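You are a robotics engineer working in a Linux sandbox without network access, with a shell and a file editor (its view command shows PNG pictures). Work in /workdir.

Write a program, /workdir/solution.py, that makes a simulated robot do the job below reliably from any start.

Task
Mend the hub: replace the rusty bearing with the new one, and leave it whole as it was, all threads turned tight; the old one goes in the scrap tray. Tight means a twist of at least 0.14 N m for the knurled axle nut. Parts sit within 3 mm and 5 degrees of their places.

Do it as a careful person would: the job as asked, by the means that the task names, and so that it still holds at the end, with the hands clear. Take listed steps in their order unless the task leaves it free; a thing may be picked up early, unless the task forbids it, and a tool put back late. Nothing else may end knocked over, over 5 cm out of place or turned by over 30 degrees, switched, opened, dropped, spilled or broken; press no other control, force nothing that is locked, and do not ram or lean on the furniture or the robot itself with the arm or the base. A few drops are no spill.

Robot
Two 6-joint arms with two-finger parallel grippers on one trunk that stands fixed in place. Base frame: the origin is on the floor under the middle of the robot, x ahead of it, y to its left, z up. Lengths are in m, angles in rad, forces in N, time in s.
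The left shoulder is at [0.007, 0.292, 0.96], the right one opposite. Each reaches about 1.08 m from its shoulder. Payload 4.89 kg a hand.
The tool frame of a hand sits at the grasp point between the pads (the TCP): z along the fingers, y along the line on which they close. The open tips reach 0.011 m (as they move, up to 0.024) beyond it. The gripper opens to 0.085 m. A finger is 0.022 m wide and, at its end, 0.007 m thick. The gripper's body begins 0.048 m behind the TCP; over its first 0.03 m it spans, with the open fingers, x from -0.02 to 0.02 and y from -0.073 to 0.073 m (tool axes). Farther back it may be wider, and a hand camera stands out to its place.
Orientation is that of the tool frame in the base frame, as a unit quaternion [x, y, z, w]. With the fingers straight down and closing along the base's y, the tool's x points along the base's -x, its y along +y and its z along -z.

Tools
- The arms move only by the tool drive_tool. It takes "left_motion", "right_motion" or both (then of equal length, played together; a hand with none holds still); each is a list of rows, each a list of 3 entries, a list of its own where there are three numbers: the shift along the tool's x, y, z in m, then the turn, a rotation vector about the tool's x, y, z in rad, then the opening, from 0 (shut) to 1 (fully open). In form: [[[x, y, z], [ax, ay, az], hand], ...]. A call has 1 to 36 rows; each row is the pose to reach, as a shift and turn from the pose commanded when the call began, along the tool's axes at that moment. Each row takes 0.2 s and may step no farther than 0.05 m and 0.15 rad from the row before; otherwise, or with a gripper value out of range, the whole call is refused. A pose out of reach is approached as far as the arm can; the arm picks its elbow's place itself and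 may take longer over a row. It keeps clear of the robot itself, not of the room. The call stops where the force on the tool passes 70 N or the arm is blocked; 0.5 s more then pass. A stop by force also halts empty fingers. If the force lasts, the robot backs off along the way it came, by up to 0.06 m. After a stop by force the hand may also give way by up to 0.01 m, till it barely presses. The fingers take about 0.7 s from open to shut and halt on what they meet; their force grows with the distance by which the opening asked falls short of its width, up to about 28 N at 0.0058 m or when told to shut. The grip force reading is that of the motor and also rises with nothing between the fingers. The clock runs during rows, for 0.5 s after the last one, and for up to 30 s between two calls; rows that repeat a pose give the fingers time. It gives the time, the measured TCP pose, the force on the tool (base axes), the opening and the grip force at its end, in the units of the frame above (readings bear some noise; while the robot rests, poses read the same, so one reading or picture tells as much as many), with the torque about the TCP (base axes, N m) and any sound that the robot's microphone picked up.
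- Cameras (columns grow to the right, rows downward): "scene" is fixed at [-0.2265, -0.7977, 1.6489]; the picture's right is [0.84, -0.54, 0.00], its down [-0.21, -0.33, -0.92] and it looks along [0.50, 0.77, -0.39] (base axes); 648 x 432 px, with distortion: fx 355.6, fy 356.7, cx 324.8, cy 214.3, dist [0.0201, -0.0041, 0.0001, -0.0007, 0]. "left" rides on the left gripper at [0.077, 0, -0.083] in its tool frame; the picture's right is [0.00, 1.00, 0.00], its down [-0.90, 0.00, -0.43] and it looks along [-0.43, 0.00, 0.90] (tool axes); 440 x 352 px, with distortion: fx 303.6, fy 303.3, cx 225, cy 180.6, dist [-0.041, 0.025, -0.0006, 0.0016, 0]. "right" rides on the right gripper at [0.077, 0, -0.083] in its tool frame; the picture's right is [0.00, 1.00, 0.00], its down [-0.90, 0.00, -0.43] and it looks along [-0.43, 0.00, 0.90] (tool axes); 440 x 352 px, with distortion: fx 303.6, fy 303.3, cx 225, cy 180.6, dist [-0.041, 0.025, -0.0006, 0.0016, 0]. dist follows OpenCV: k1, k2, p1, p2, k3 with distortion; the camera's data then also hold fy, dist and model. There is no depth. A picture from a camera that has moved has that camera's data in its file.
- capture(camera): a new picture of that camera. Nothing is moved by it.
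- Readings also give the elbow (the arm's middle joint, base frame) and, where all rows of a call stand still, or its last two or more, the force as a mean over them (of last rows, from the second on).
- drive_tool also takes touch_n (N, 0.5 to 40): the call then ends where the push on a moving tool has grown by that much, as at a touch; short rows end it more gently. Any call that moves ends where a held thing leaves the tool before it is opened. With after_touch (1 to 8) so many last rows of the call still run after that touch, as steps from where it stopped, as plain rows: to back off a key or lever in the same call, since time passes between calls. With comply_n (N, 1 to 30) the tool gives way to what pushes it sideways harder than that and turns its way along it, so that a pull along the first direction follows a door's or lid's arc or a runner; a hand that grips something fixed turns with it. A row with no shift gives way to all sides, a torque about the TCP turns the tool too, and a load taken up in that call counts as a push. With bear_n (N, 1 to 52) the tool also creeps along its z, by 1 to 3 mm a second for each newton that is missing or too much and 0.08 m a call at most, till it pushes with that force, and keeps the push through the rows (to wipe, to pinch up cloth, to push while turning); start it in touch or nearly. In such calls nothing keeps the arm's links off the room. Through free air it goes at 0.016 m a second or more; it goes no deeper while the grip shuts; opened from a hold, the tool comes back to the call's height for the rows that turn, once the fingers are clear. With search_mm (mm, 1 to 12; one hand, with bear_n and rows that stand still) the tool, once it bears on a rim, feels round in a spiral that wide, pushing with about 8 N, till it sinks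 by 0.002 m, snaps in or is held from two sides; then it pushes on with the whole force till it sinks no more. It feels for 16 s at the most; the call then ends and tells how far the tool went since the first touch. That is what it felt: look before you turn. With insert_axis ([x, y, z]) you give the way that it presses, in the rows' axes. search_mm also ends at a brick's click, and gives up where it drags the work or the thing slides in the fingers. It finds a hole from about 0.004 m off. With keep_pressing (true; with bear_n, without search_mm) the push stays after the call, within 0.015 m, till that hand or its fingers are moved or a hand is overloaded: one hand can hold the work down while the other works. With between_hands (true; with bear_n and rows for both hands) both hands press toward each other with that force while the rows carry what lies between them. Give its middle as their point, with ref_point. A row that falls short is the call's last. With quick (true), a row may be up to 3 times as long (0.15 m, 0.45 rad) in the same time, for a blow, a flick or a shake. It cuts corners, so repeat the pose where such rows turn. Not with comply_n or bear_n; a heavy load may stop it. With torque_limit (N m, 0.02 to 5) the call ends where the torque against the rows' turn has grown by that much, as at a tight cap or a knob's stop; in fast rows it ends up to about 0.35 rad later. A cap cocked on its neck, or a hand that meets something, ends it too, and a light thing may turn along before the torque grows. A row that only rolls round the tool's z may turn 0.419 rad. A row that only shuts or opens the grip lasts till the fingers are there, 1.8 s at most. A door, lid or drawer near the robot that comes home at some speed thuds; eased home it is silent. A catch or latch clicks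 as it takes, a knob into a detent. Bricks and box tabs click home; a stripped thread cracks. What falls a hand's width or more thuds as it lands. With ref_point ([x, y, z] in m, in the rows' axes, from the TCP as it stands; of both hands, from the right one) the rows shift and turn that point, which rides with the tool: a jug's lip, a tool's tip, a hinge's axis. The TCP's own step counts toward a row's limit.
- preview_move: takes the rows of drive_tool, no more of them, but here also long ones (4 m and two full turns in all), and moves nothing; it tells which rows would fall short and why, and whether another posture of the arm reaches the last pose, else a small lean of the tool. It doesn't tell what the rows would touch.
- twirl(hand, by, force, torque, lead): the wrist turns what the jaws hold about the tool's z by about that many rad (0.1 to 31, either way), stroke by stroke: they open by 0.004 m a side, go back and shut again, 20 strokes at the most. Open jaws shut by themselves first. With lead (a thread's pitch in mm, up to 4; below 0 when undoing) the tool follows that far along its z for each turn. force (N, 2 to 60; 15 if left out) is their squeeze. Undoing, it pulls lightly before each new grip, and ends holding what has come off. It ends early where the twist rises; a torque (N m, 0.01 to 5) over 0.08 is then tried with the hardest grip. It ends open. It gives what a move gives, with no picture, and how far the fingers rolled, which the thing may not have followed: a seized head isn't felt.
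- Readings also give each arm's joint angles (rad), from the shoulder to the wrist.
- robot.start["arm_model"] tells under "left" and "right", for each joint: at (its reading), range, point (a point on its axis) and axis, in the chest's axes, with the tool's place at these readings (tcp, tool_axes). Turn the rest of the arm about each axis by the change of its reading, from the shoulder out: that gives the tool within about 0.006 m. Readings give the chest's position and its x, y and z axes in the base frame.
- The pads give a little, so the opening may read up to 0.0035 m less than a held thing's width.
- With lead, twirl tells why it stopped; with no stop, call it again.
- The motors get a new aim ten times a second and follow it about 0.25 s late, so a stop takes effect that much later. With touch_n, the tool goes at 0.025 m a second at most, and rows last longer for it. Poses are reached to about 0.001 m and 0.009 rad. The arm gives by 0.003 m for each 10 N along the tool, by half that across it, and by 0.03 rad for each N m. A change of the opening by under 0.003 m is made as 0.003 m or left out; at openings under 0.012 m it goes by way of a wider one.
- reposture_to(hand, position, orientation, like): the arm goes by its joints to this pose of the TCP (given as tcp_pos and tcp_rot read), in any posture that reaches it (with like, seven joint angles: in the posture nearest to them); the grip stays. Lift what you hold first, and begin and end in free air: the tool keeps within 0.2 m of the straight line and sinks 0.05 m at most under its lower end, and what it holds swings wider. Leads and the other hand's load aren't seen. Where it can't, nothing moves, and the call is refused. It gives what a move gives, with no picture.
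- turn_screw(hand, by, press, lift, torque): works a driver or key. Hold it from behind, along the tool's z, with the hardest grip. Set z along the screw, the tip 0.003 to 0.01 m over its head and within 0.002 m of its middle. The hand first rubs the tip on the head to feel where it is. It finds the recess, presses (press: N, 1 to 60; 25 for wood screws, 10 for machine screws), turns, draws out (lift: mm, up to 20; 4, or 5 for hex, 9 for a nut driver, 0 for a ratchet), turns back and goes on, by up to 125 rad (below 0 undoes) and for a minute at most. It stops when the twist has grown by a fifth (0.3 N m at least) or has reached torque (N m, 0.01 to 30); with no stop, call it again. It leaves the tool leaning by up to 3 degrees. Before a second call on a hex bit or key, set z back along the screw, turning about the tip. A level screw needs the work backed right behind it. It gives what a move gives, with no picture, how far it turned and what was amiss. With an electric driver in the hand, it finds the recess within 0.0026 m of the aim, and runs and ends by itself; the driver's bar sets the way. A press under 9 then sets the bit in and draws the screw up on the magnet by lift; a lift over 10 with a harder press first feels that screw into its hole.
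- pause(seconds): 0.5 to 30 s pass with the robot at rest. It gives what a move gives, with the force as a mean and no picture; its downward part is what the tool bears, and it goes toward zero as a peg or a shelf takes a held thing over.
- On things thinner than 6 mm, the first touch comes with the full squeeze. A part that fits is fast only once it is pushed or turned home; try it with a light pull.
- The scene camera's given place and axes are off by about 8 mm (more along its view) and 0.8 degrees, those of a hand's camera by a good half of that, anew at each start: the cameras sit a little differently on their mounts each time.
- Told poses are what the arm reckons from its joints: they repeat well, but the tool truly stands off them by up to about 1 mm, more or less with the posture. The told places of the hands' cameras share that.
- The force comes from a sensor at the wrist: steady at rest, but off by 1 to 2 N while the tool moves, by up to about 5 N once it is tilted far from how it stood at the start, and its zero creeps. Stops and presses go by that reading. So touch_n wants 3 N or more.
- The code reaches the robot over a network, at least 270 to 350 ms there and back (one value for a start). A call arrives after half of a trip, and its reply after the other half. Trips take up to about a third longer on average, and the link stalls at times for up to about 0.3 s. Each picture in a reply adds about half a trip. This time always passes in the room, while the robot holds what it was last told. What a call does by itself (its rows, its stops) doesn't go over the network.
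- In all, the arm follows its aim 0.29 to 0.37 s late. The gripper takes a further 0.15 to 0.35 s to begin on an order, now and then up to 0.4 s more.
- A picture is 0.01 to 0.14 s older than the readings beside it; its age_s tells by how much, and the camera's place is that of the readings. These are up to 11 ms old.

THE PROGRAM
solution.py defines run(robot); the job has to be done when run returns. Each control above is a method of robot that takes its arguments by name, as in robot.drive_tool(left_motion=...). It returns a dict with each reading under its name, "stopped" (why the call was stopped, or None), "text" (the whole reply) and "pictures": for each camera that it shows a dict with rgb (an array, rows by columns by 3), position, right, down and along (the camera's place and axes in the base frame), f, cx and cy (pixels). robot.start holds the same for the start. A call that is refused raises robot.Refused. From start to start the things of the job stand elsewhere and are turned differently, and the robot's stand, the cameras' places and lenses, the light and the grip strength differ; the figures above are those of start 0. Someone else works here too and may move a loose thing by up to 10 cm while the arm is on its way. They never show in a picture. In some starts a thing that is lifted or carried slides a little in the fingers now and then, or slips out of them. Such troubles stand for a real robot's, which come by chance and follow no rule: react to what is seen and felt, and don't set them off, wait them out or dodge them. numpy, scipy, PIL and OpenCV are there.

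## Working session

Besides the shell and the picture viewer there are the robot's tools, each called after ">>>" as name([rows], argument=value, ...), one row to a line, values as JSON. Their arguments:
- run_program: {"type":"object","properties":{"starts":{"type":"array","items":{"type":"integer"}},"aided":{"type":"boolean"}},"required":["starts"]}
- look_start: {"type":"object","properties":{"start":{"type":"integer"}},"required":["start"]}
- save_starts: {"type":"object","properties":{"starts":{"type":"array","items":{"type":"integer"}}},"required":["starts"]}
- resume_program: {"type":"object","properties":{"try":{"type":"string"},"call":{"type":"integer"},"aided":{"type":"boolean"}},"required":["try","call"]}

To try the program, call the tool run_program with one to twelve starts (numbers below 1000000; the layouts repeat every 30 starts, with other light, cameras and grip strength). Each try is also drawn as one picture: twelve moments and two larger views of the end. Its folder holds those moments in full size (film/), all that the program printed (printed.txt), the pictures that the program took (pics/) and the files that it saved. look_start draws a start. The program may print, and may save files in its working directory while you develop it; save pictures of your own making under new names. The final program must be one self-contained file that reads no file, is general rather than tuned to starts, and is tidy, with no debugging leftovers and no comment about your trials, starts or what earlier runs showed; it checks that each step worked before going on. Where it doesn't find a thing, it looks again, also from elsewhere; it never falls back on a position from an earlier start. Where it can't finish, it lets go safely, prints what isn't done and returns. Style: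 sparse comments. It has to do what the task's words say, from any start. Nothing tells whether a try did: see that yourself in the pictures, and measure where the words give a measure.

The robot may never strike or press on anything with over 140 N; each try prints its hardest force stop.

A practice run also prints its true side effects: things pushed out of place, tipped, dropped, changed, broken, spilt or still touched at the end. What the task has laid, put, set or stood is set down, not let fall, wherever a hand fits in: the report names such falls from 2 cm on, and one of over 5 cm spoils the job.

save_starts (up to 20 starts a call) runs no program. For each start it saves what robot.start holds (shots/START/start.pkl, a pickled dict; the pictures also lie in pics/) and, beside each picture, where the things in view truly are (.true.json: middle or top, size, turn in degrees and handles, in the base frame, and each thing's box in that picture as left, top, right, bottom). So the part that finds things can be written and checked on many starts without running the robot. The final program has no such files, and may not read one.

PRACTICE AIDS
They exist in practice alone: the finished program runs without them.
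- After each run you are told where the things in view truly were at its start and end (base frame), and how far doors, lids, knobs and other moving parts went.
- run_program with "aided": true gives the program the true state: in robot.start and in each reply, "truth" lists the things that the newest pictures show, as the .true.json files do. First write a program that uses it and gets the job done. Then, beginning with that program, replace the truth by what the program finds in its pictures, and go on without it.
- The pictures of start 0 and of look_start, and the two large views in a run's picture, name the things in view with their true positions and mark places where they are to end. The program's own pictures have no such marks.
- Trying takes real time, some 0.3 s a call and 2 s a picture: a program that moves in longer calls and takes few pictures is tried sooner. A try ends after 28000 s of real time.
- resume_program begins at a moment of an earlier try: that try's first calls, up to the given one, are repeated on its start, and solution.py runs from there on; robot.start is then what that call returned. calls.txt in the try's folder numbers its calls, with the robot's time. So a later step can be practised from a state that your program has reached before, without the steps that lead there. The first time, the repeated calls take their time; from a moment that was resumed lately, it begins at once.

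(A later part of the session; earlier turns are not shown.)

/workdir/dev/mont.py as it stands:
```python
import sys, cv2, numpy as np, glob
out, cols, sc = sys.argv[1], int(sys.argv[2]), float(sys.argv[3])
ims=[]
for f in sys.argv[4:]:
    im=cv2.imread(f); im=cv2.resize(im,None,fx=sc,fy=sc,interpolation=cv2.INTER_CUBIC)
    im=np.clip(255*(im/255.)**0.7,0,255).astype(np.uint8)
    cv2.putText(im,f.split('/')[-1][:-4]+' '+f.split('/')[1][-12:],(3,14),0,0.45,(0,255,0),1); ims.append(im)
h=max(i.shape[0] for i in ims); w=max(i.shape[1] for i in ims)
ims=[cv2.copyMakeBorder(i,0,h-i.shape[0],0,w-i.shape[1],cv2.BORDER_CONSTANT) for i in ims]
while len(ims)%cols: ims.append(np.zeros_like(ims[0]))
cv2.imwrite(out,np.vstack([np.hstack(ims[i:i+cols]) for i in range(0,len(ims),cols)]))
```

>>> run_program(starts=[14], aided=true)

```text
start 14: the program ran to its end; ended at 218 s after 39 calls; force stops 0; side effects: none; picture: runs/004_start14/film.png
truly, at the start (base frame, m): new bearing middle [0.662, 0.065, 0.855], turned -167.0 degrees; hub shell middle [0.64, -0.11, 0.932], turned -90.0 degrees; dust cover middle [0.64, -0.11, 0.972], turned -90.0 degrees; knurled axle nut middle [0.64, -0.11, 0.986], turned -90.0 degrees; scrap top [0.68, -0.3, 0.854], turned -90.0 degrees; scrap tray middle [0.68, -0.3, 0.861], turned -90.0 degrees; axle vise middle [0.64, -0.11, 0.922], turned -90.0 degrees; tumble dryer power button middle [0.439, -0.26, 0.76], slid to -0.0 (shut 0.0, open 0.002)
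truly, at the end (base frame, m): new bearing middle [0.662, 0.065, 0.855], turned -167.0 degrees; hub shell middle [0.64, -0.11, 0.932], turned -90.0 degrees; dust cover middle [0.64, -0.11, 0.972], turned -90.0 degrees; knurled axle nut middle [0.64, -0.11, 0.993], turned -90.0 degrees; scrap top [0.68, -0.3, 0.854], turned -90.0 degrees; axle vise middle [0.64, -0.11, 0.922], turned -90.0 degrees; scrap tray middle [0.68, -0.3, 0.861], turned -90.0 degrees; leaflet middle [0.899, -0.2, 0.978], turned -90.0 degrees; tumble dryer program dial middle [0.431, -0.105, 0.776], turned to -0.0 degrees (shut 0.0, open 315.0); tumble dryer water tank middle [0.513, 0.078, 0.768], slid to 0.0 (shut 0.0, open 0.2); tumble dryer power button middle [0.439, -0.26, 0.76], slid to -0.0 (shut 0.0, open 0.002); laundry tablet middle [0.977, 0.05, 0.862], turned 90.0 degrees; tablet tray middle [1.01, 0.05, 0.857], turned 90.0 degrees
truly, parts that move: tumble dryer power button slides from 0 (shut) to 2 (open) mm: -0 at the start, -0 to -0 on the way, -0 at the end; tumble dryer program dial turns from 0 (shut) to 315 (open) degrees: -0 at the start, -0 to -0 on the way, -0 at the end; tumble dryer start button slides from 0 (shut) to 2 (open) mm: -0 at the start, -0 to -0 on the way, -0 at the end; tumble dryer water tank slides from 0 (shut) to 200 (open) mm: 0 at the start, 0 to 0 on the way, 0 at the end; foot pump pedal turns from 0 (shut) to 24 (open) degrees: -0 at the start, -0 to -0 on the way, -0 at the end; tumble dryer door turns from 0 (shut) to 130 (open) degrees: 0 at the start, 0 to 0 on the way, 0 at the end
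0] T [-0.02, -0.07, 0.01] w 0.044 g 0.0 j [0.29, 0.403, 0.0, 1.429, 1.829, 1.58, 0.309] stop None
    > fingers rolled: -6.283
    > strokes: 5
    keys ['stopped', 'text', 't', 'fingers rolled', 'strokes', 'truth', 'pictures']
    T new bearing [0.662, 0.065, 0.855] [0.032, 0.032, 0.01] -167.0 0 [0.85, 0.86]
    T hub shell [0.64, -0.11, 0.932] [0.058, 0.058, 0.07] -90.0 0 [0.897, 0.967]
    T dust cover [0.64, -0.11, 0.972] [0.037, 0.037, 0.011] -90.0 0 [0.967, 0.978]
    T knurled axle nut [0.64, -0.11, 0.987] [0.029, 0.029, 0.014] -90.0 0 [0.98, 0.994]
tw t 137.1 p [0.6403, -0.1096, 1.0087] q [0.012, 1.0, -0.01, 0.001] F [0.4, 0.0, -0.2] T [0.01, 0.08, 0.0] w 0.044 g 0.1 j [0.293, 0.405, 0.0, 1.424, 1.824, 1.59, 0.318] stop None
    > fingers rolled: -6.283
    > strokes: 4
    keys ['stopped', 'text', 't', 'fingers rolled', 'strokes', 'truth', 'pictures']
    T new bearing [0.662, 0.065, 0.855] [0.032, 0.032, 0.01] -167.0 0 [0.85, 0.86]
    T hub shell [0.64, -0.11, 0.932] [0.058, 0.058, 0.07] -90.0 0 [0.897, 0.967]
    T dust cover [0.64, -0.11, 0.972] [0.037, 0.037, 0.011] -90.0 0 [0.967, 0.978]
    T knurled axle nut [0.64, -0.11, 0.989] [0.029, 0.029, 0.014] -90.0 0 [0.982, 0.996]
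tw t 176.1 p [0.6398, -0.1093, 1.0103] q [0.016, 1.0, -0.017, 0.003] F [0.0, 0.5, 0.2] T [-0.07, 0.02, 0.0] w 0.044 g 0.0 j [0.3, 0.405, 0.0, 1.419, 1.819, 1.604, 0.33] stop None
    > fingers rolled: -6.283
    > strokes: 4
    keys ['stopped', 'text', 't', 'fingers rolled', 'strokes', 'truth', 'pictures']
    T new bearing [0.662, 0.065, 0.855] [0.032, 0.032, 0.01] -167.0 0 [0.85, 0.86]
    T hub shell [0.64, -0.11, 0.932] [0.058, 0.058, 0.07] -90.0 0 [0.897, 0.967]
    T dust cover [0.64, -0.11, 0.972] [0.037, 0.037, 0.011] -90.0 0 [0.967, 0.978]
    T knurled axle nut [0.64, -0.11, 0.991] [0.029, 0.029, 0.014] -91.0 0 [0.984, 0.998]
tw t 217.1 p [0.6396, -0.1092, 1.0116] q [0.016, 1.0, -0.015, 0.002] F [0.4, 0.1, 0.7] T [-0.01, 0.07, -0.01] w 0.044 g 0.1 j [0.298, 0.403, 0.0, 1.415, 1.813, 1.6, 0.328] stop None
    > fingers rolled: -6.283
    > strokes: 4
    keys ['stopped', 'text', 't', 'fingers rolled', 'strokes', 'truth', 'pictures']
    T new bearing [0.662, 0.065, 0.855] [0.032, 0.032, 0.01] -167.0 0 [0.85, 0.86]
    T hub shell [0.64, -0.11, 0.932] [0.058, 0.058, 0.07] -90.0 0 [0.897, 0.967]
    T dust cover [0.64, -0.11, 0.972] [0.037, 0.037, 0.011] -90.0 0 [0.967, 0.978]
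    T knurled axle nut [0.64, -0.11, 0.993] [0.029, 0.029, 0.014] -90.0 0 [0.986, 1.0]
```

```bash
cd /workdir; ls runs; grep -v keys runs/004_start14/printed.txt | cut -c1-210 | head -50; python3 dev/mont.py /tmp/a.png 3 1.3 runs/004_start14/pics/*right.png
```

```text
003_start16
004_start14
m t 2.4 p [0.5199, -0.2098, 0.9002] q [0.0, 1.0, -0.001, -0.004] F [0.1, 0.2, 0.4] T [-0.02, 0.01, 0.0] w 0.0 g 30.3 j [0.161, 0.18, 0.0, 2.035, 2.208, 1.573, 0.161] stop None
pause t 4.3 p [0.5198, -0.2099, 0.9004] q [0.0, 1.0, -0.001, -0.003] F [0.5, -0.5, 0.3] T [0.07, 0.06, 0.0] w 0.0 g 29.6 j [0.161, 0.178, 0.0, 2.037, 2.21, 1.571, 0.161] stop None
fix t 5.4 p [0.5195, -0.2099, 0.8994] q [0.0, 1.0, -0.002, 0.002] F [0.3, 0.1, 0.7] T [-0.01, 0.04, 0.01] w 0.0 g 29.9 j [0.162, 0.176, 0.0, 2.044, 2.224, 1.574, 0.162] stop None
fix t 6.5 p [0.5207, -0.2104, 0.9006] q [0.0, 1.0, 0.003, 0.003] F [0.2, -0.2, -0.4] T [0.01, 0.03, 0.0] w 0.0 g 29.3 j [0.157, 0.175, 0.0, 2.044, 2.225, 1.567, 0.157] stop None
fix t 7.6 p [0.5198, -0.2097, 0.8993] q [0.0, 1.0, -0.001, -0.003] F [-0.1, -0.4, 0.0] T [0.07, 0.0, -0.01] w 0.0 g 29.3 j [0.161, 0.18, 0.0, 2.039, 2.213, 1.571, 0.161] stop None
null t 8.8 p [0.5199, -0.2097, 0.8995] q [0.0, 1.0, -0.001, -0.003] F [0.0, -0.4, 0.1] T [0.07, 0.01, -0.01] w 0.0 g 29.7 j [0.161, 0.18, 0.0, 2.039, 2.213, 1.571, 0.161] stop None
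x+.3 t 9.9 p [0.5199, -0.2097, 0.8994] q [0.0, 1.0, -0.001, -0.003] F [0.0, -0.1, -0.1] T [0.03, 0.01, -0.01] w 0.0 g 29.8 j [0.161, 0.18, 0.0, 2.039, 2.213, 1.571, 0.161] stop None
x+.3 t 11.0 p [0.5199, -0.2097, 0.8994] q [0.0, 1.0, -0.001, -0.003] F [0.2, -0.4, 0.0] T [0.07, 0.04, 0.0] w 0.0 g 30.1 j [0.161, 0.18, 0.0, 2.039, 2.213, 1.571, 0.161] stop None
x+.3 t 12.1 p [0.5189, -0.2095, 0.8998] q [0.0, 1.0, -0.001, -0.003] F [-0.1, 0.0, 0.0] T [0.01, -0.01, -0.01] w 0.0 g 30.0 j [0.162, 0.178, 0.0, 2.04, 2.213, 1.571, 0.161] stop None
x-.3 t 13.2 p [0.5189, -0.2096, 0.8997] q [0.0, 1.0, -0.001, -0.003] F [-0.1, -0.5, -0.2] T [0.07, -0.01, -0.02] w 0.0 g 29.7 j [0.162, 0.178, 0.0, 2.04, 2.213, 1.571, 0.161] stop None
x-.3 t 14.3 p [0.5196, -0.2098, 0.8993] q [0.0, 1.0, -0.001, -0.003] F [0.1, -0.2, 0.2] T [0.04, 0.03, -0.01] w 0.0 g 29.9 j [0.161, 0.18, 0.0, 2.039, 2.213, 1.571, 0.161] stop None
x-.3 t 15.5 p [0.5197, -0.2098, 0.8994] q [0.0, 1.0, -0.001, -0.003] F [0.2, 0.0, 0.5] T [0.01, 0.02, 0.0] w 0.0 g 28.9 j [0.161, 0.18, 0.0, 2.039, 2.213, 1.571, 0.161] stop None
pre t 17.2 p [0.5198, -0.2097, 0.8849] q [0.0, 1.0, 0.003, 0.002] F [-0.2, 0.1, 0.4] T [-0.03, -0.01, 0.01] w 0.0 g 29.8 j [0.159, 0.199, 0.0, 2.063, 2.267, 1.567, 0.159] stop None
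touch 0 t 20.8 p [0.52, -0.2095, 0.8736] q [0.0, 1.0, -0.002, 0.001] F [0.3, 0.0, 0.3] T [0.01, 0.04, 0.02] w 0.0 g 29.4 j [0.162, 0.222, 0.0, 2.07, 2.293, 1.574, 0.162] stop stopped in row 14 (right hand): the
    > right joints allow a turn about the tool's z of: [2.793, -3.142]
    > stopped in row 14 (right hand): the force on the tool changed by as much as was asked; the commanded pose now lies on the row's line, as far along as the tool got
pause t 22.1 p [0.52, -0.2095, 0.8736] q [0.0, 1.0, -0.002, 0.001] F [0.1, -0.4, 0.1] T [0.07, 0.02, 0.02] w 0.0 g 29.9 j [0.162, 0.222, 0.0, 2.072, 2.293, 1.574, 0.162] stop None
up t 23.3 p [0.5197, -0.2106, 0.8855] q [0.0, 1.0, -0.001, -0.001] F [0.0, 0.1, -0.5] T [0.0, 0.02, -0.01] w 0.0 g 29.5 j [0.159, 0.201, 0.0, 2.058, 2.255, 1.571, 0.159] stop None
pre t 25.0 p [0.521, -0.2098, 0.8843] q [0.0, 1.0, 0.0, -0.002] F [-0.3, 0.0, -0.2] T [0.01, -0.04, 0.0] w 0.0321 g 0.0 j [0.161, 0.206, 0.0, 2.054, 2.257, 1.571, 0.161] stop None
touch 0.38 t 28.6 p [0.5206, -0.2099, 0.8732] q [0.0, 1.0, 0.004, -0.001] F [-0.4, 0.0, 1.1] T [-0.03, -0.02, 0.01] w 0.0321 g 0.3 j [0.157, 0.223, 0.0, 2.07, 2.293, 1.564, 0.155] stop stopped in row 14 (right 
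    > right joints allow a turn about the tool's z of: [2.793, -3.142]
    > stopped in row 14 (right hand): the force on the tool changed by as much as was asked; the commanded pose now lies on the row's line, as far along as the tool got
pause t 29.9 p [0.5206, -0.2099, 0.8733] q [0.0, 1.0, 0.004, -0.001] F [-0.6, 0.0, 0.9] T [-0.01, -0.05, 0.02] w 0.0321 g 0.5 j [0.157, 0.223, 0.0, 2.07, 2.293, 1.564, 0.155] stop None
up t 31.0 p [0.5189, -0.2105, 0.8852] q [0.0, 1.0, -0.002, 0.002] F [0.2, 0.1, -0.4] T [-0.02, 0.04, 0.0] w 0.0321 g 0.0 j [0.162, 0.199, 0.0, 2.063, 2.267, 1.576, 0.162] stop None
pre t 32.7 p [0.5206, -0.2094, 0.885] q [0.0, 1.0, -0.001, -0.002] F [0.0, -0.2, 0.0] T [0.02, 0.0, 0.0] w 0.0467 g 0.1 j [0.161, 0.204, 0.0, 2.053, 2.253, 1.571, 0.161] stop None
touch 0.55 t 36.9 p [0.5201, -0.2096, 0.871] q [0.0, 1.0, -0.001, -0.002] F [0.0, 0.3, 0.6] T [-0.04, 0.02, 0.01] w 0.0467 g 0.0 j [0.161, 0.229, 0.0, 2.07, 2.293, 1.571, 0.161] stop stopped in row 17 (right ha
    > right joints allow a turn about the tool's z of: [2.793, -3.142]
    > stopped in row 17 (right hand): the force on the tool changed by as much as was asked; the commanded pose now lies on the row's line, as far along as the tool got
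pause t 38.2 p [0.5202, -0.2095, 0.871] q [0.0, 1.0, -0.001, -0.002] F [-0.3, 0.1, 0.5] T [-0.02, -0.02, 0.01] w 0.0467 g 0.1 j [0.161, 0.229, 0.0, 2.068, 2.293, 1.571, 0.161] stop None
up t 39.3 p [0.5203, -0.2107, 0.8852] q [0.0, 1.0, 0.003, 0.003] F [0.1, -0.1, 0.2] T [0.01, 0.02, -0.02] w 0.0467 g 0.0 j [0.157, 0.197, 0.0, 2.065, 2.271, 1.567, 0.157] stop None
at t 46.5 p [0.6394, -0.1094, 1.0047] q [0.0, 1.0, 0.0, 0.0] F [-0.2, -0.1, 0.1] T [0.02, -0.02, 0.0] w 0.0467 g 0.0 j [0.288, 0.401, 0.0, 1.44, 1.841, 1.571, 0.286] stop None
at t 47.6 p [0.6403, -0.1097, 1.0049] q [0.0, 1.0, 0.0, 0.0] F [-0.3, 0.4, 0.1] T [-0.05, -0.03, -0.01] w 0.0467 g 0.0 j [0.286, 0.403, 0.0, 1.438, 1.84, 1.571, 0.286] stop None
grip t 50.0 p [0.6403, -0.1099, 1.005] q [0.0, 1.0, -0.001, 0.0] F [-0.4, -1.2, 0.4] T [-0.03, -0.07, -0.01] w 0.0289 g 26.0 j [0.286, 0.401, 0.0, 1.438, 1.84, 1.573, 0.286] stop None
tw t 97.5 p [0.6399, -0.1097, 1.0065] q [0.009, 1.0, -0.004, -0.001] F [-0.5, 0.2, 0.0] T [-0.02, -0.07, 0.01] w 0.044 g 0.0 j [0.29, 0.403, 0.0, 1.429, 1.829, 1.58, 0.309] stop None
    > fingers rolled: -6.283
    > strokes: 5
    T new bearing [0.662, 0.065, 0.855] [0.032, 0.032, 0.01] -167.0 0 [0.85, 0.86]
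    T hub shell [0.64, -0.11, 0.932] [0.058, 0.058, 0.07] -90.0 0 [0.897, 0.967]
    T dust cover [0.64, -0.11, 0.972] [0.037, 0.037, 0.011] -90.0 0 [0.967, 0.978]
    T knurled axle nut [0.64, -0.11, 0.987] [0.029, 0.029, 0.014] -90.0 0 [0.98, 0.994]
tw t 137.1 p [0.6403, -0.1096, 1.0087] q [0.012, 1.0, -0.01, 0.001] F [0.4, 0.0, -0.2] T [0.01, 0.08, 0.0] w 0.044 g 0.1 j [0.293, 0.405, 0.0, 1.424, 1.824, 1.59, 0.318] stop None
    > fingers rolled: -6.283
    > strokes: 4
    T new bearing [0.662, 0.065, 0.855] [0.032, 0.032, 0.01] -167.0 0 [0.85, 0.86]
    T hub shell [0.64, -0.11, 0.932] [0.058, 0.058, 0.07] -90.0 0 [0.897, 0.967]
    T dust cover [0.64, -0.11, 0.972] [0.037, 0.037, 0.011] -90.0 0 [0.967, 0.978]
    T knurled axle nut [0.64, -0.11, 0.989] [0.029, 0.029, 0.014] -90.0 0 [0.982, 0.996]
tw t 176.1 p [0.6398, -0.1093, 1.0103] q [0.016, 1.0, -0.017, 0.003] F [0.0, 0.5, 0.2] T [-0.07, 0.02, 0.0] w 0.044 g 0.0 j [0.3, 0.405, 0.0, 1.419, 1.819, 1.604, 0.33] stop None
    > fingers rolled: -6.283
    > strokes: 4
```

View /tmp/a.png

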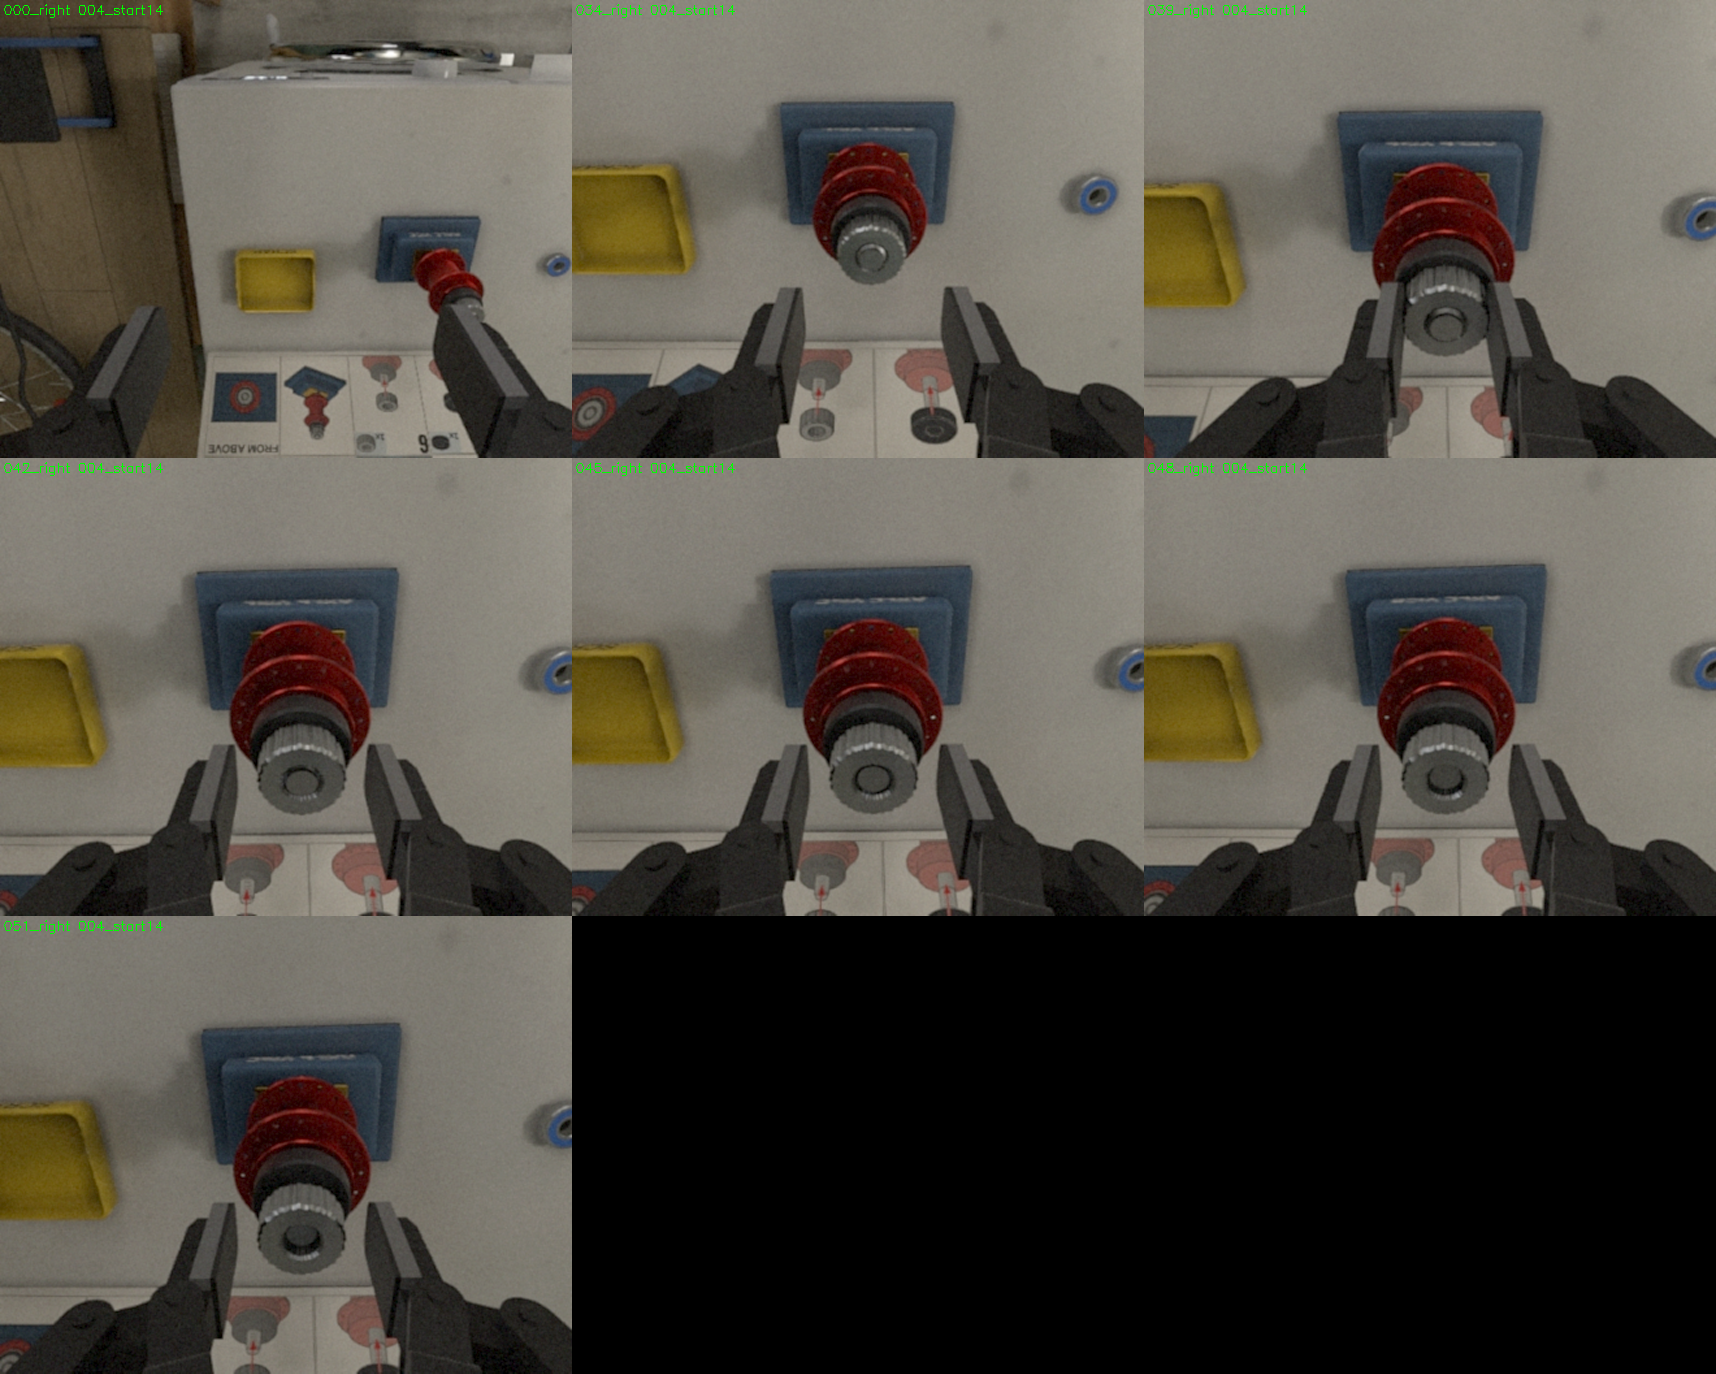

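```bash
cd /workdir; cat > dev/lib.py <<'EOF'
import numpy as np, cv2
from scipy.spatial.transform import Rotation as Rot
DOWN = np.diag([-1.0, 1.0, -1.0])
Z = np.array([0, 0, 1.0])
def ori(yaw=0.0, pitch=0.0):
    return Rot.from_euler('z', yaw).as_matrix() @ Rot.from_euler('y', -pitch).as_matrix() @ DOWN
def tr(r, names=('nut','cover','shell','bearing','spacer','sleeve','vise')):
    for t in r.get('truth') or []:
        if any(n in t['name'] for n in names): print('    T', t['name'], t.get('centre'), t.get('size'), t.get('yaw'), t.get('tilt'), t.get('foot_top_z'))
def extra(r):
    for l in r['text'].split('\n'):
        if not l.startswith(('left_', 'right_', 'chest', 't:', 'right joints', 'left joints')): print('    >', l)
class Arm:
    def __init__(s, robot, side):
        s.robot, s.side = robot, side
        s.r = robot.start
        s.grip = min(1.0, s.r[side + '_gripper_width'] / 0.085)
        s.sync()
    def sync(s): s.cp, s.cR = s.p, s.R
    @property
    def p(s): return np.array(s.r[s.side + '_tcp_pos'])
    @property
    def R(s): return Rot.from_quat(s.r[s.side + '_tcp_rot']).as_matrix()
    def show(s, tag):
        r = s.r; k = s.side
        print(tag, 't', r['t'], 'p', r[k+'_tcp_pos'], 'q', r[k+'_tcp_rot'], 'F', r[k+'_ft_force'], 'T', r[k+'_ft_torque'], 'w', r[k+'_gripper_width'], 'g', r[k+'_grasp_force'])
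        extra(r)
    def drive(s, rows, **kw):
        s.r = s.robot.drive_tool(**{s.side + '_motion': rows}, **kw)
        if s.r['stopped'] or 'bear_n' in kw or 'comply_n' in kw: s.sync()
        else:
            s.cp = s.cp + s.cR @ np.array(rows[-1][0]); s.cR = s.cR @ Rot.from_rotvec(rows[-1][1]).as_matrix()
        return s.r
    def move(s, p=None, R=None, grip=None, step=0.04, turn=0.13, hold=0, **kw):
        p = s.cp if p is None else np.asarray(p, float)
        R = s.cR if R is None else R
        if grip is not None: s.grip = grip
        d = s.cR.T @ (p - s.cp); w = Rot.from_matrix(s.cR.T @ R).as_rotvec()
        n = max(1, int(np.ceil(max(np.linalg.norm(d) / step, np.linalg.norm(w) / turn))))
        n = min(n, 36 - hold)
        rows = [[(d * i / n).tolist(), (w * i / n).tolist(), s.grip] for i in range(1, n + 1)]
        rows += [rows[-1]] * hold
        return s.drive(rows, **kw)
    def snap(s, show=False):
        r = s.robot.capture(camera=s.side)
        if show: tr(r)
        return r['pictures'][s.side]
EOF
cat > dev/explore3.py <<'EOF'
def run(robot):
    a = Arm(robot, 'right')
    hub = np.array([0.64, -0.11, 0])
    a.move(hub + Z * 1.012, ori()); a.show('at')
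    for k in range(6):
        a.r = robot.twirl(hand='right', by=-6.28, force=30, lead=-1.75); a.sync(); a.show('tw')
        a.snap(k > 2)
        if a.r['right_gripper_width'] < 0.032: break
    a.grip = 0
    z0 = a.p[2]
    a.move(a.cp + Z * 0.02, step=0.002, touch_n=8); a.show('lift'); a.snap(True)
    spots = [hub + [-0.13, -0.2, 0], hub + [-0.13, -0.12, 0], hub + [-0.13, -0.02, 0], hub + [-0.13, 0.08, 0]]
    def put(spot, ztravel, zlow, g):
        a.move([*a.cp[:2], ztravel]); a.move(spot + Z * ztravel, ori()); a.move(spot + Z * (zlow + 0.008))
        a.move(spot + Z * (zlow - 0.01), step=0.001, touch_n=4); a.show('down')
        a.move(grip=g, hold=3); a.move(spot + Z * 1.07); a.snap(True)
    put(spots[0], 1.06, 0.876, 0.55)
    a.move(hub + Z * 1.07, grip=0.65); a.snap()
    a.move(hub + Z * 0.9915); a.move(grip=0); a.show('cover'); a.snap()
    a.move(a.cp + Z * 0.035, step=0.002, touch_n=20); a.show('lift'); a.snap(True)
    put(spots[1], 1.06, 0.875, 0.65)
    a.move(hub + Z * 1.07, grip=0.9); a.snap()
    a.move(hub + Z * 0.9815); a.snap(); a.move(grip=0); a.show('shell'); a.snap()
    a.move(a.cp + Z * 0.01, step=0.001, touch_n=25); a.show('lift'); a.snap(True)
    a.move(hub + Z * 1.095, step=0.01, touch_n=25); a.show('lift'); a.snap(True)
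    put(spots[2], 1.10, 0.9345, 0.9)
    a.move(hub + Z * 1.1, grip=1); a.snap()
    a.move(hub + Z * 1.03, grip=1); a.snap()
    a.move(hub + [-0.07, 0, 1.06], ori(0, 0.5)); a.snap()
    a.move(hub + [-0.05, 0, 1.0], ori(0, 0.7)); a.snap()
    a.move(hub + Z * 1.1, ori())
EOF
cat dev/lib.py dev/explore3.py > solution.py
```

```text
(no output)
```

>>> resume_program(try="004_start14", call=39, aided=true)

```text
start 14: the program ran to its end; ended at 395 s after 56 calls; force stops 0; side effects: none; picture: runs/005_start14/film.png
truly, at the start (base frame, m): new bearing middle [0.662, 0.065, 0.855], turned -167.0 degrees; hub shell middle [0.64, -0.11, 0.932], turned -90.0 degrees; dust cover middle [0.64, -0.11, 0.972], turned -90.0 degrees; knurled axle nut middle [0.64, -0.11, 0.986], turned -90.0 degrees; scrap top [0.68, -0.3, 0.854], turned -90.0 degrees; scrap tray middle [0.68, -0.3, 0.861], turned -90.0 degrees; axle vise middle [0.64, -0.11, 0.922], turned -90.0 degrees; tumble dryer power button middle [0.439, -0.26, 0.76], slid to -0.0 (shut 0.0, open 0.002)
truly, at the end (base frame, m): new bearing middle [0.662, 0.065, 0.855], turned -167.0 degrees; spacer sleeve middle [0.64, -0.11, 0.931], turned -90.0 degrees; hub shell middle [0.511, -0.13, 0.885], turned -90.0 degrees; dust cover middle [0.51, -0.23, 0.856], turned -90.0 degrees; knurled axle nut middle [0.51, -0.31, 0.857], turned -90.0 degrees; rusty bearing middle [0.64, -0.11, 0.901], turned -90.0 degrees; scrap top [0.68, -0.3, 0.854], turned -90.0 degrees; axle vise middle [0.64, -0.11, 0.922], turned -90.0 degrees; scrap tray middle [0.68, -0.3, 0.861], turned -90.0 degrees; leaflet middle [0.899, -0.2, 0.978], turned -90.0 degrees; tumble dryer program dial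 middle [0.431, -0.105, 0.776], turned to -0.0 degrees (shut 0.0, open 315.0); tumble dryer water tank middle [0.513, 0.078, 0.768], slid to 0.0 (shut 0.0, open 0.2); tumble dryer power button middle [0.439, -0.26, 0.76], slid to -0.0 (shut 0.0, open 0.002); laundry tablet middle [0.977, 0.05, 0.862], turned 90.0 degrees
truly, parts that move: tumble dryer power button slides from 0 (shut) to 2 (open) mm: -0 at the start, -0 to -0 on the way, -0 at the end; tumble dryer program dial turns from 0 (shut) to 315 (open) degrees: -0 at the start, -0 to -0 on the way, -0 at the end; tumble dryer start button slides from 0 (shut) to 2 (open) mm: -0 at the start, -0 to -0 on the way, -0 at the end; tumble dryer water tank slides from 0 (shut) to 200 (open) mm: 0 at the start, 0 to 0 on the way, 0 at the end; foot pump pedal turns from 0 (shut) to 24 (open) degrees: -0 at the start, -0 to -0 on the way, -0 at the end; tumble dryer door turns from 0 (shut) to 130 (open) degrees: 0 at the start, 0 to 0 on the way, 0 at the end; washing machine start button slides from 0 (shut) to 2 (open) mm: -0 at the start, -0 to -0 on the way, -0 at the end
T dust cover [0.51, -0.23, 0.856] [0.037, 0.037, 0.011] -90.0 0 [0.85, 0.861]
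    T knurled axle nut [0.51, -0.31, 0.857] [0.029, 0.029, 0.014] -90.0 0 [0.85, 0.864]
    T axle vise [0.64, -0.11, 0.922] [0.12, 0.09, 0.145] -90.0 0 [0.85, 0.995]
shell t 360.6 p [0.6403, -0.1104, 0.9822] q [-0.001, 1.0, 0.003, 0.001] F [0.8, 2.8, 0.4] T [0.02, -0.03, 0.0] w 0.0421 g 35.8
lift t 364.2 p [0.6401, -0.1105, 0.9899] q [-0.001, 1.0, 0.004, 0.0] F [2.8, 3.6, -2.8] T [0.07, 0.03, -0.01] w 0.0421 g 37.1
    T new bearing [0.662, 0.065, 0.855] [0.032, 0.032, 0.01] -167.0 0 [0.85, 0.86]
    T hub shell [0.64, -0.11, 0.94] [0.058, 0.058, 0.07] -90.0 0 [0.905, 0.975]
    T dust cover [0.51, -0.23, 0.856] [0.037, 0.037, 0.011] -90.0 0 [0.85, 0.861]
    T knurled axle nut [0.51, -0.31, 0.857] [0.029, 0.029, 0.014] -90.0 0 [0.85, 0.864]
    T axle vise [0.64, -0.11, 0.922] [0.12, 0.09, 0.145] -90.0 0 [0.85, 0.995]
lift t 369.7 p [0.64, -0.1108, 1.0955] q [-0.001, 1.0, 0.003, 0.001] F [-0.5, -0.6, -1.1] T [0.09, -0.05, -0.01] w 0.0421 g 36.4
    T new bearing [0.662, 0.065, 0.855] [0.032, 0.032, 0.01] -167.0 0 [0.85, 0.86]
    T spacer sleeve [0.64, -0.11, 0.931] [0.019, 0.019, 0.05] -90.0 0 [0.906, 0.956]
    T hub shell [0.639, -0.111, 1.045] [0.058, 0.058, 0.07] -90.0 0 [1.01, 1.08]
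    T dust cover [0.51, -0.23, 0.856] [0.037, 0.037, 0.011] -90.0 0 [0.85, 0.861]
    T knurled axle nut [0.51, -0.31, 0.857] [0.029, 0.029, 0.014] -90.0 0 [0.85, 0.864]
    T rusty bearing [0.64, -0.11, 0.901] [0.032, 0.032, 0.01] -90.0 0 [0.896, 0.906]
    T axle vise [0.64, -0.11, 0.922] [0.12, 0.09, 0.145] -90.0 0 [0.85, 0.995]
down t 378.7 p [0.5112, -0.1301, 0.9355] q [-0.001, 1.0, 0.003, 0.001] F [0.7, 0.4, 0.2] T [-0.09, 0.07, 0.01] w 0.0421 g 36.2
    > stopped in row 11 (right hand): the force on the tool changed by as much as was asked; the commanded pose now lies on the row's line, as far along as the tool got
    T new bearing [0.662, 0.065, 0.855] [0.032, 0.032, 0.01] -167.0 0 [0.85, 0.86]
    T spacer sleeve [0.64, -0.11, 0.931] [0.019, 0.019, 0.05] -90.0 0 [0.906, 0.956]
    T hub shell [0.511, -0.13, 0.885] [0.058, 0.058, 0.07] -90.0 0 [0.85, 0.92]
    T dust cover [0.51, -0.23, 0.856] [0.037, 0.037, 0.011] -90.0 0 [0.85, 0.861]
    T knurled axle nut [0.51, -0.31, 0.857] [0.029, 0.029, 0.014] -90.0 0 [0.85, 0.864]
    T rusty bearing [0.64, -0.11, 0.901] [0.032, 0.032, 0.01] -90.0 0 [0.896, 0.906]
    T axle vise [0.64, -0.11, 0.922] [0.12, 0.09, 0.145] -90.0 0 [0.85, 0.995]
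```

```bash
cd /workdir; grep -v '    T ' runs/005_start14/printed.txt | cut -c1-200; grep 'T knurled' runs/005_start14/printed.txt | head -4; ls runs/005_start14/pics/*right.png | wc -l; python3 dev/mont.py /tmp/a.png 4 1.0 $(ls runs/005_start14/pics/*right.png | tail -16); tail -12 runs/005_start14/calls.txt
```

```text
at t 218.6 p [0.6399, -0.1096, 1.0123] q [-0.003, 1.0, -0.002, 0.001] F [-0.2, -0.1, 0.8] T [0.01, -0.03, 0.0] w 0.044 g 0.1
tw t 257.1 p [0.6396, -0.1099, 1.0149] q [0.001, 1.0, -0.002, 0.003] F [0.0, 0.6, 0.8] T [-0.09, 0.03, 0.0] w 0.044 g 0.1
    > fingers rolled: -6.283
    > strokes: 4
tw t 297.2 p [0.6399, -0.1099, 1.0168] q [0.005, 1.0, -0.007, 0.003] F [-0.2, 0.3, 0.3] T [-0.03, -0.02, -0.01] w 0.044 g 0.0
    > fingers rolled: -6.283
    > strokes: 4
tw t 307.3 p [0.6401, -0.1094, 1.0223] q [0.996, -0.094, 0.006, 0.006] F [-0.2, -0.1, -0.3] T [0.01, -0.01, 0.0] w 0.0289 g 36.4
    > fingers rolled: -2.967
    > strokes: 2
    > stopped: it has come off its thread and is still held
lift t 310.9 p [0.6403, -0.1093, 1.0427] q [0.996, -0.094, 0.006, 0.006] F [-0.1, -0.1, -0.3] T [0.01, 0.0, -0.01] w 0.0289 g 36.8
down t 323.0 p [0.5099, -0.31, 0.8781] q [-0.001, 1.0, -0.003, -0.001] F [0.5, 0.1, 0.8] T [-0.01, 0.07, 0.01] w 0.0289 g 36.6
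    > stopped in row 10 (right hand): the force on the tool changed by as much as was asked; the commanded pose now lies on the row's line, as far along as the tool got
cover t 335.4 p [0.6398, -0.1102, 0.9921] q [-0.001, 1.0, 0.0, -0.001] F [1.2, 3.2, 0.2] T [0.0, 0.01, 0.01] w 0.0367 g 36.7
lift t 340.4 p [0.6395, -0.1114, 1.0266] q [-0.001, 1.0, -0.001, -0.001] F [-0.5, 0.0, -0.1] T [0.01, -0.06, -0.01] w 0.0367 g 36.9
down t 348.8 p [0.51, -0.2301, 0.8754] q [-0.001, 1.0, 0.001, 0.0] F [0.0, 0.2, 1.3] T [-0.02, 0.02, 0.0] w 0.0367 g 37.1
    > stopped in row 11 (right hand): the force on the tool changed by as much as was asked; the commanded pose now lies on the row's line, as far along as the tool got
shell t 360.6 p [0.6403, -0.1104, 0.9822] q [-0.001, 1.0, 0.003, 0.001] F [0.8, 2.8, 0.4] T [0.02, -0.03, 0.0] w 0.0421 g 35.8
lift t 364.2 p [0.6401, -0.1105, 0.9899] q [-0.001, 1.0, 0.004, 0.0] F [2.8, 3.6, -2.8] T [0.07, 0.03, -0.01] w 0.0421 g 37.1
lift t 369.7 p [0.64, -0.1108, 1.0955] q [-0.001, 1.0, 0.003, 0.001] F [-0.5, -0.6, -1.1] T [0.09, -0.05, -0.01] w 0.0421 g 36.4
down t 378.7 p [0.5112, -0.1301, 0.9355] q [-0.001, 1.0, 0.003, 0.001] F [0.7, 0.4, 0.2] T [-0.09, 0.07, 0.01] w 0.0421 g 36.2
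    > stopped in row 11 (right hand): the force on the tool changed by as much as was asked; the commanded pose now lies on the row's line, as far along as the tool got
    T knurled axle nut [0.64, -0.11, 1.022] [0.029, 0.029, 0.014] 79.0 2 [1.014, 1.029]
    T knurled axle nut [0.51, -0.31, 0.857] [0.029, 0.029, 0.014] -90.0 0 [0.85, 0.864]
    T knurled axle nut [0.51, -0.31, 0.857] [0.029, 0.029, 0.014] -90.0 0 [0.85, 0.864]
    T knurled axle nut [0.51, -0.31, 0.857] [0.029, 0.029, 0.014] -90.0 0 [0.85, 0.864]
20
84 381.0 s drive_tool
85 382.7 s drive_tool
86 383.1 s capture
87 385.8 s drive_tool
88 386.1 s capture
89 387.5 s drive_tool
90 387.8 s capture
91 389.7 s drive_tool
92 390.0 s capture
93 391.7 s drive_tool
94 392.0 s capture
95 394.4 s drive_tool
```

View /tmp/a.png

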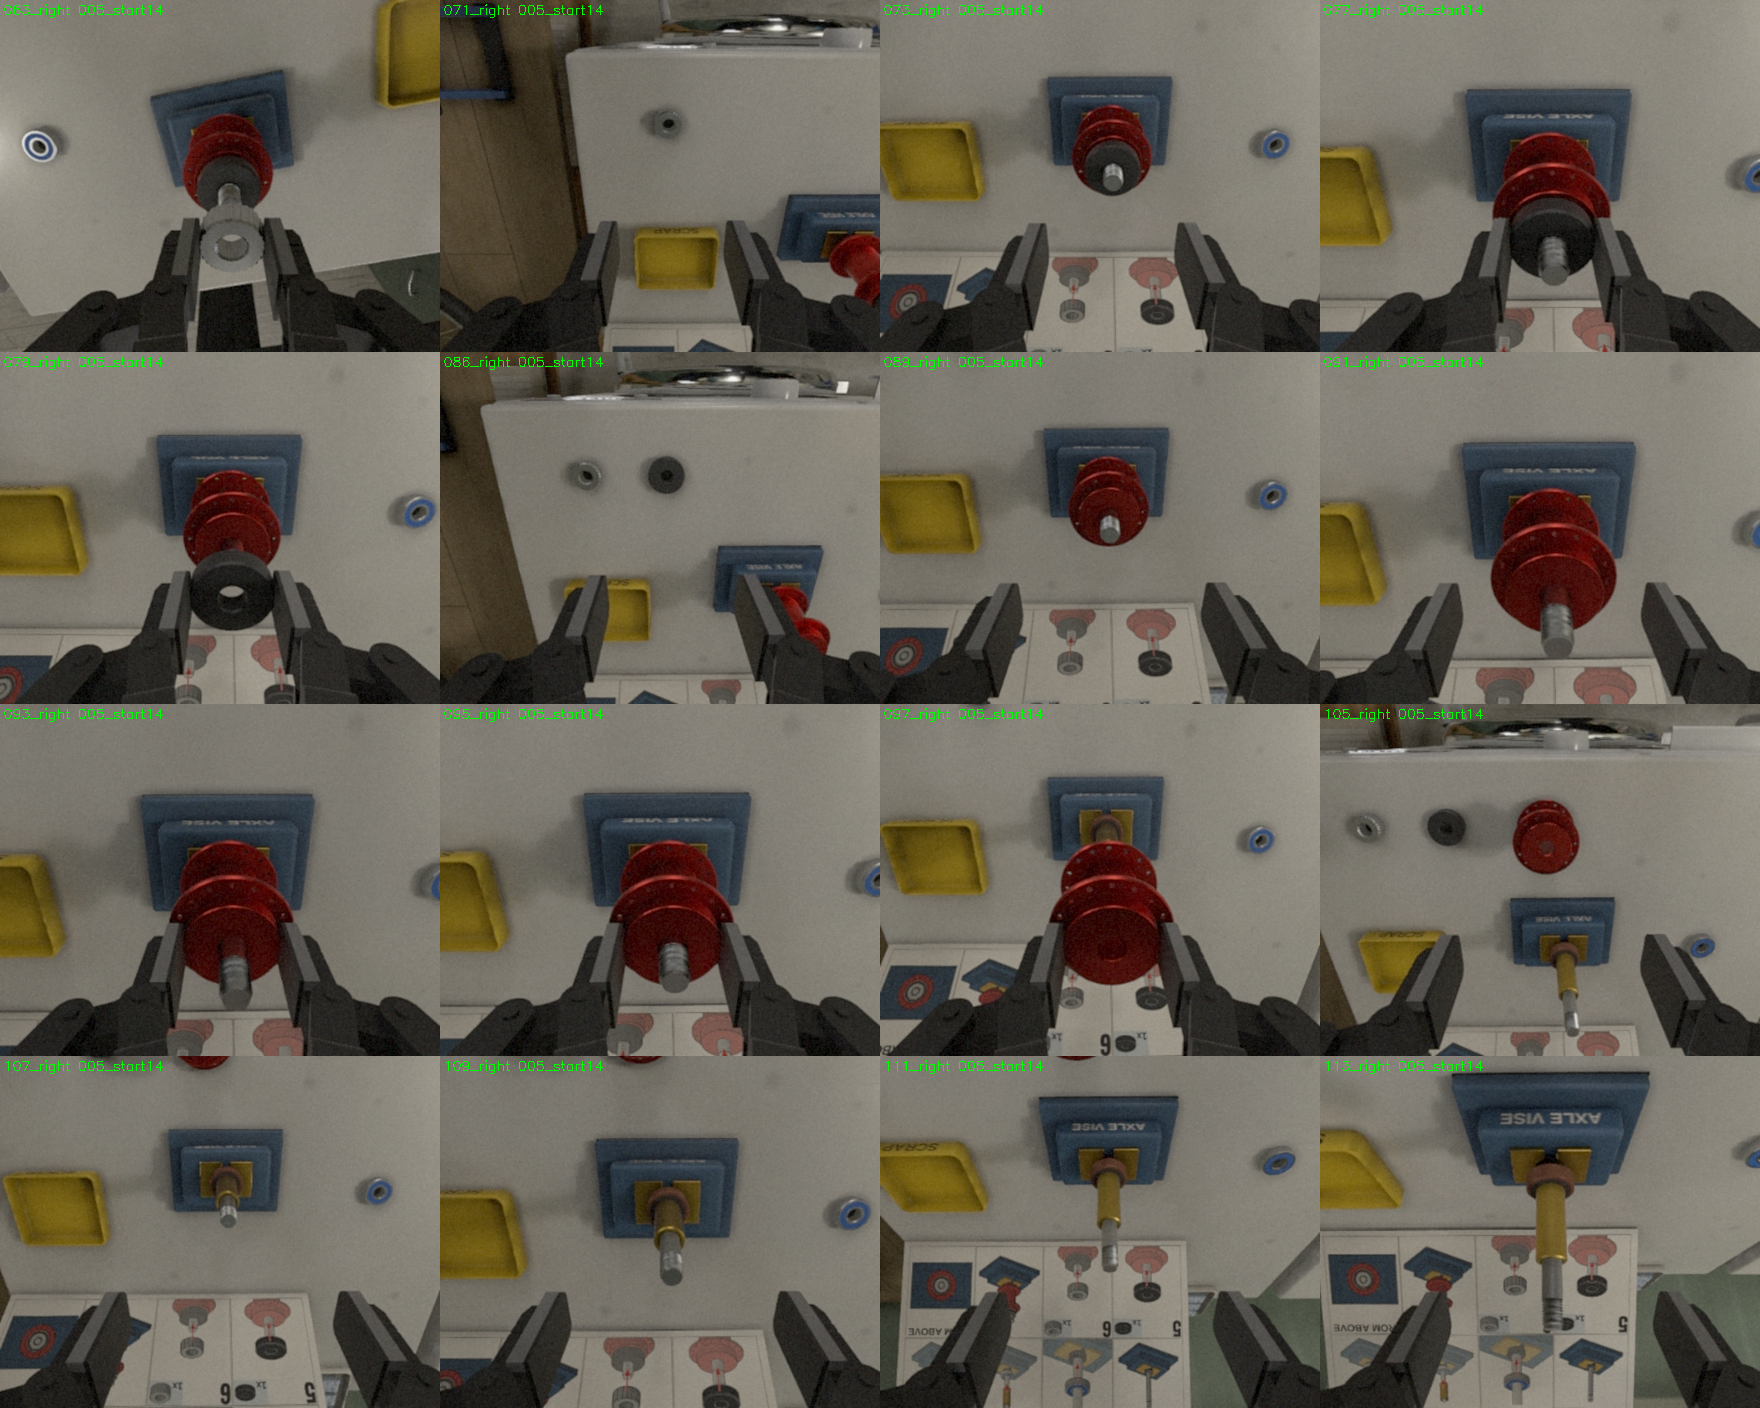

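```bash
cd /workdir; cat > dev/explore4.py <<'EOF'
def one(a, n):
    r = a.robot.capture(camera=a.side); tr(r, n)
def run(robot):
    a = Arm(robot, 'right')
    hub = np.array([0.64, -0.11, 0])
    sp = hub + [-0.10, 0.07, 0]
    def put(spot, ztravel, zlow, g):
        a.move([*a.cp[:2], ztravel]); a.move(spot + Z * ztravel, ori()); a.move(spot + Z * (zlow + 0.008))
        a.move(spot + Z * (zlow - 0.01), step=0.001, touch_n=4); a.show('down')
        a.move(grip=g, hold=3); a.move(spot + Z * 1.0); a.snap()
    a.move(hub + Z * 1.03, ori(), grip=0.45); a.move(hub + Z * 0.96, step=0.01, touch_n=5); a.move(grip=0); a.show('spacer'); one(a, ['spacer'])
    a.move(hub + Z * 1.07, step=0.01, touch_n=15); a.show('lift'); one(a, ['spacer'])
    put(hub + [-0.1, 0.2, 0], 1.07, 0.904, 0.45)
    th = 0.58; R = ori(0, th)
    c = np.array([0.0059, 0, 0.0212])
    off = R @ c
    print('off', off)
    a.move(hub + [-0.05, 0.1, 1.08]); a.move(hub + Z * 1.04 - off, R, grip=0.6); a.snap()
    a.move(hub + Z * 0.95 - off, step=0.01, touch_n=5); a.snap()
    a.move(hub + Z * 0.901 - off, step=0.005, touch_n=5); a.show('at'); a.snap()
    robot.capture(camera='scene')
    a.move(grip=0); a.show('rusty'); one(a, ['rusty'])
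    a.move(a.cp + Z * 0.01, step=0.001, touch_n=25); a.show('lift'); one(a, ['rusty'])
    a.move(hub + Z * 1.012 - off, step=0.01, touch_n=25); a.show('lift'); one(a, ['rusty'])
    tray = hub + [0.04, -0.19, 0]
    a.move(tray + Z * 1.012 - off); a.move(tray + Z * 0.87 - off); a.snap()
    a.move(tray + Z * 0.85 - off, step=0.001, touch_n=4); a.show('tray'); robot.capture(camera='scene')
    a.move(grip=0.52, hold=3); a.move(tray + Z * 1.05 - off); one(a, ['rusty'])
    nb = np.array([0.662, 0.065, 0])
    a.move(nb + Z * 1.05 - off); a.snap(); a.move(nb + Z * 0.93 - off, grip=0.6); a.snap(); a.move(nb + Z * 0.865 - off); a.snap()
    a.move(nb + Z * 0.845 - off, step=0.001, touch_n=4); a.show('table'); robot.capture(camera='scene')
    a.move(a.cp + Z * 0.0028); a.move(grip=0); a.show('new'); one(a, ['new'])
    a.move(nb + Z * 1.03 - off); one(a, ['new'])
    a.move(hub + Z * 1.03 - off); one(a, ['new'])
    a.move(hub + Z * 1.004 - off); a.show('over'); one(a, ['new'])
    a.move(hub + Z * 0.98 - off, step=0.001, touch_n=5); a.show('in'); one(a, ['new'])
    if not a.r['stopped']:
        a.move(hub + Z * 0.91 - off, step=0.005, touch_n=10); a.show('in')
        a.move(hub + Z * 0.89 - off, step=0.001, touch_n=6); a.show('seat'); one(a, ['new'])
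        a.move(grip=0.6, hold=3); a.move(hub + Z * 1.04 - off); one(a, ['new'])
EOF
cat dev/lib.py dev/explore4.py > solution.py
```

```text
(no output)
```

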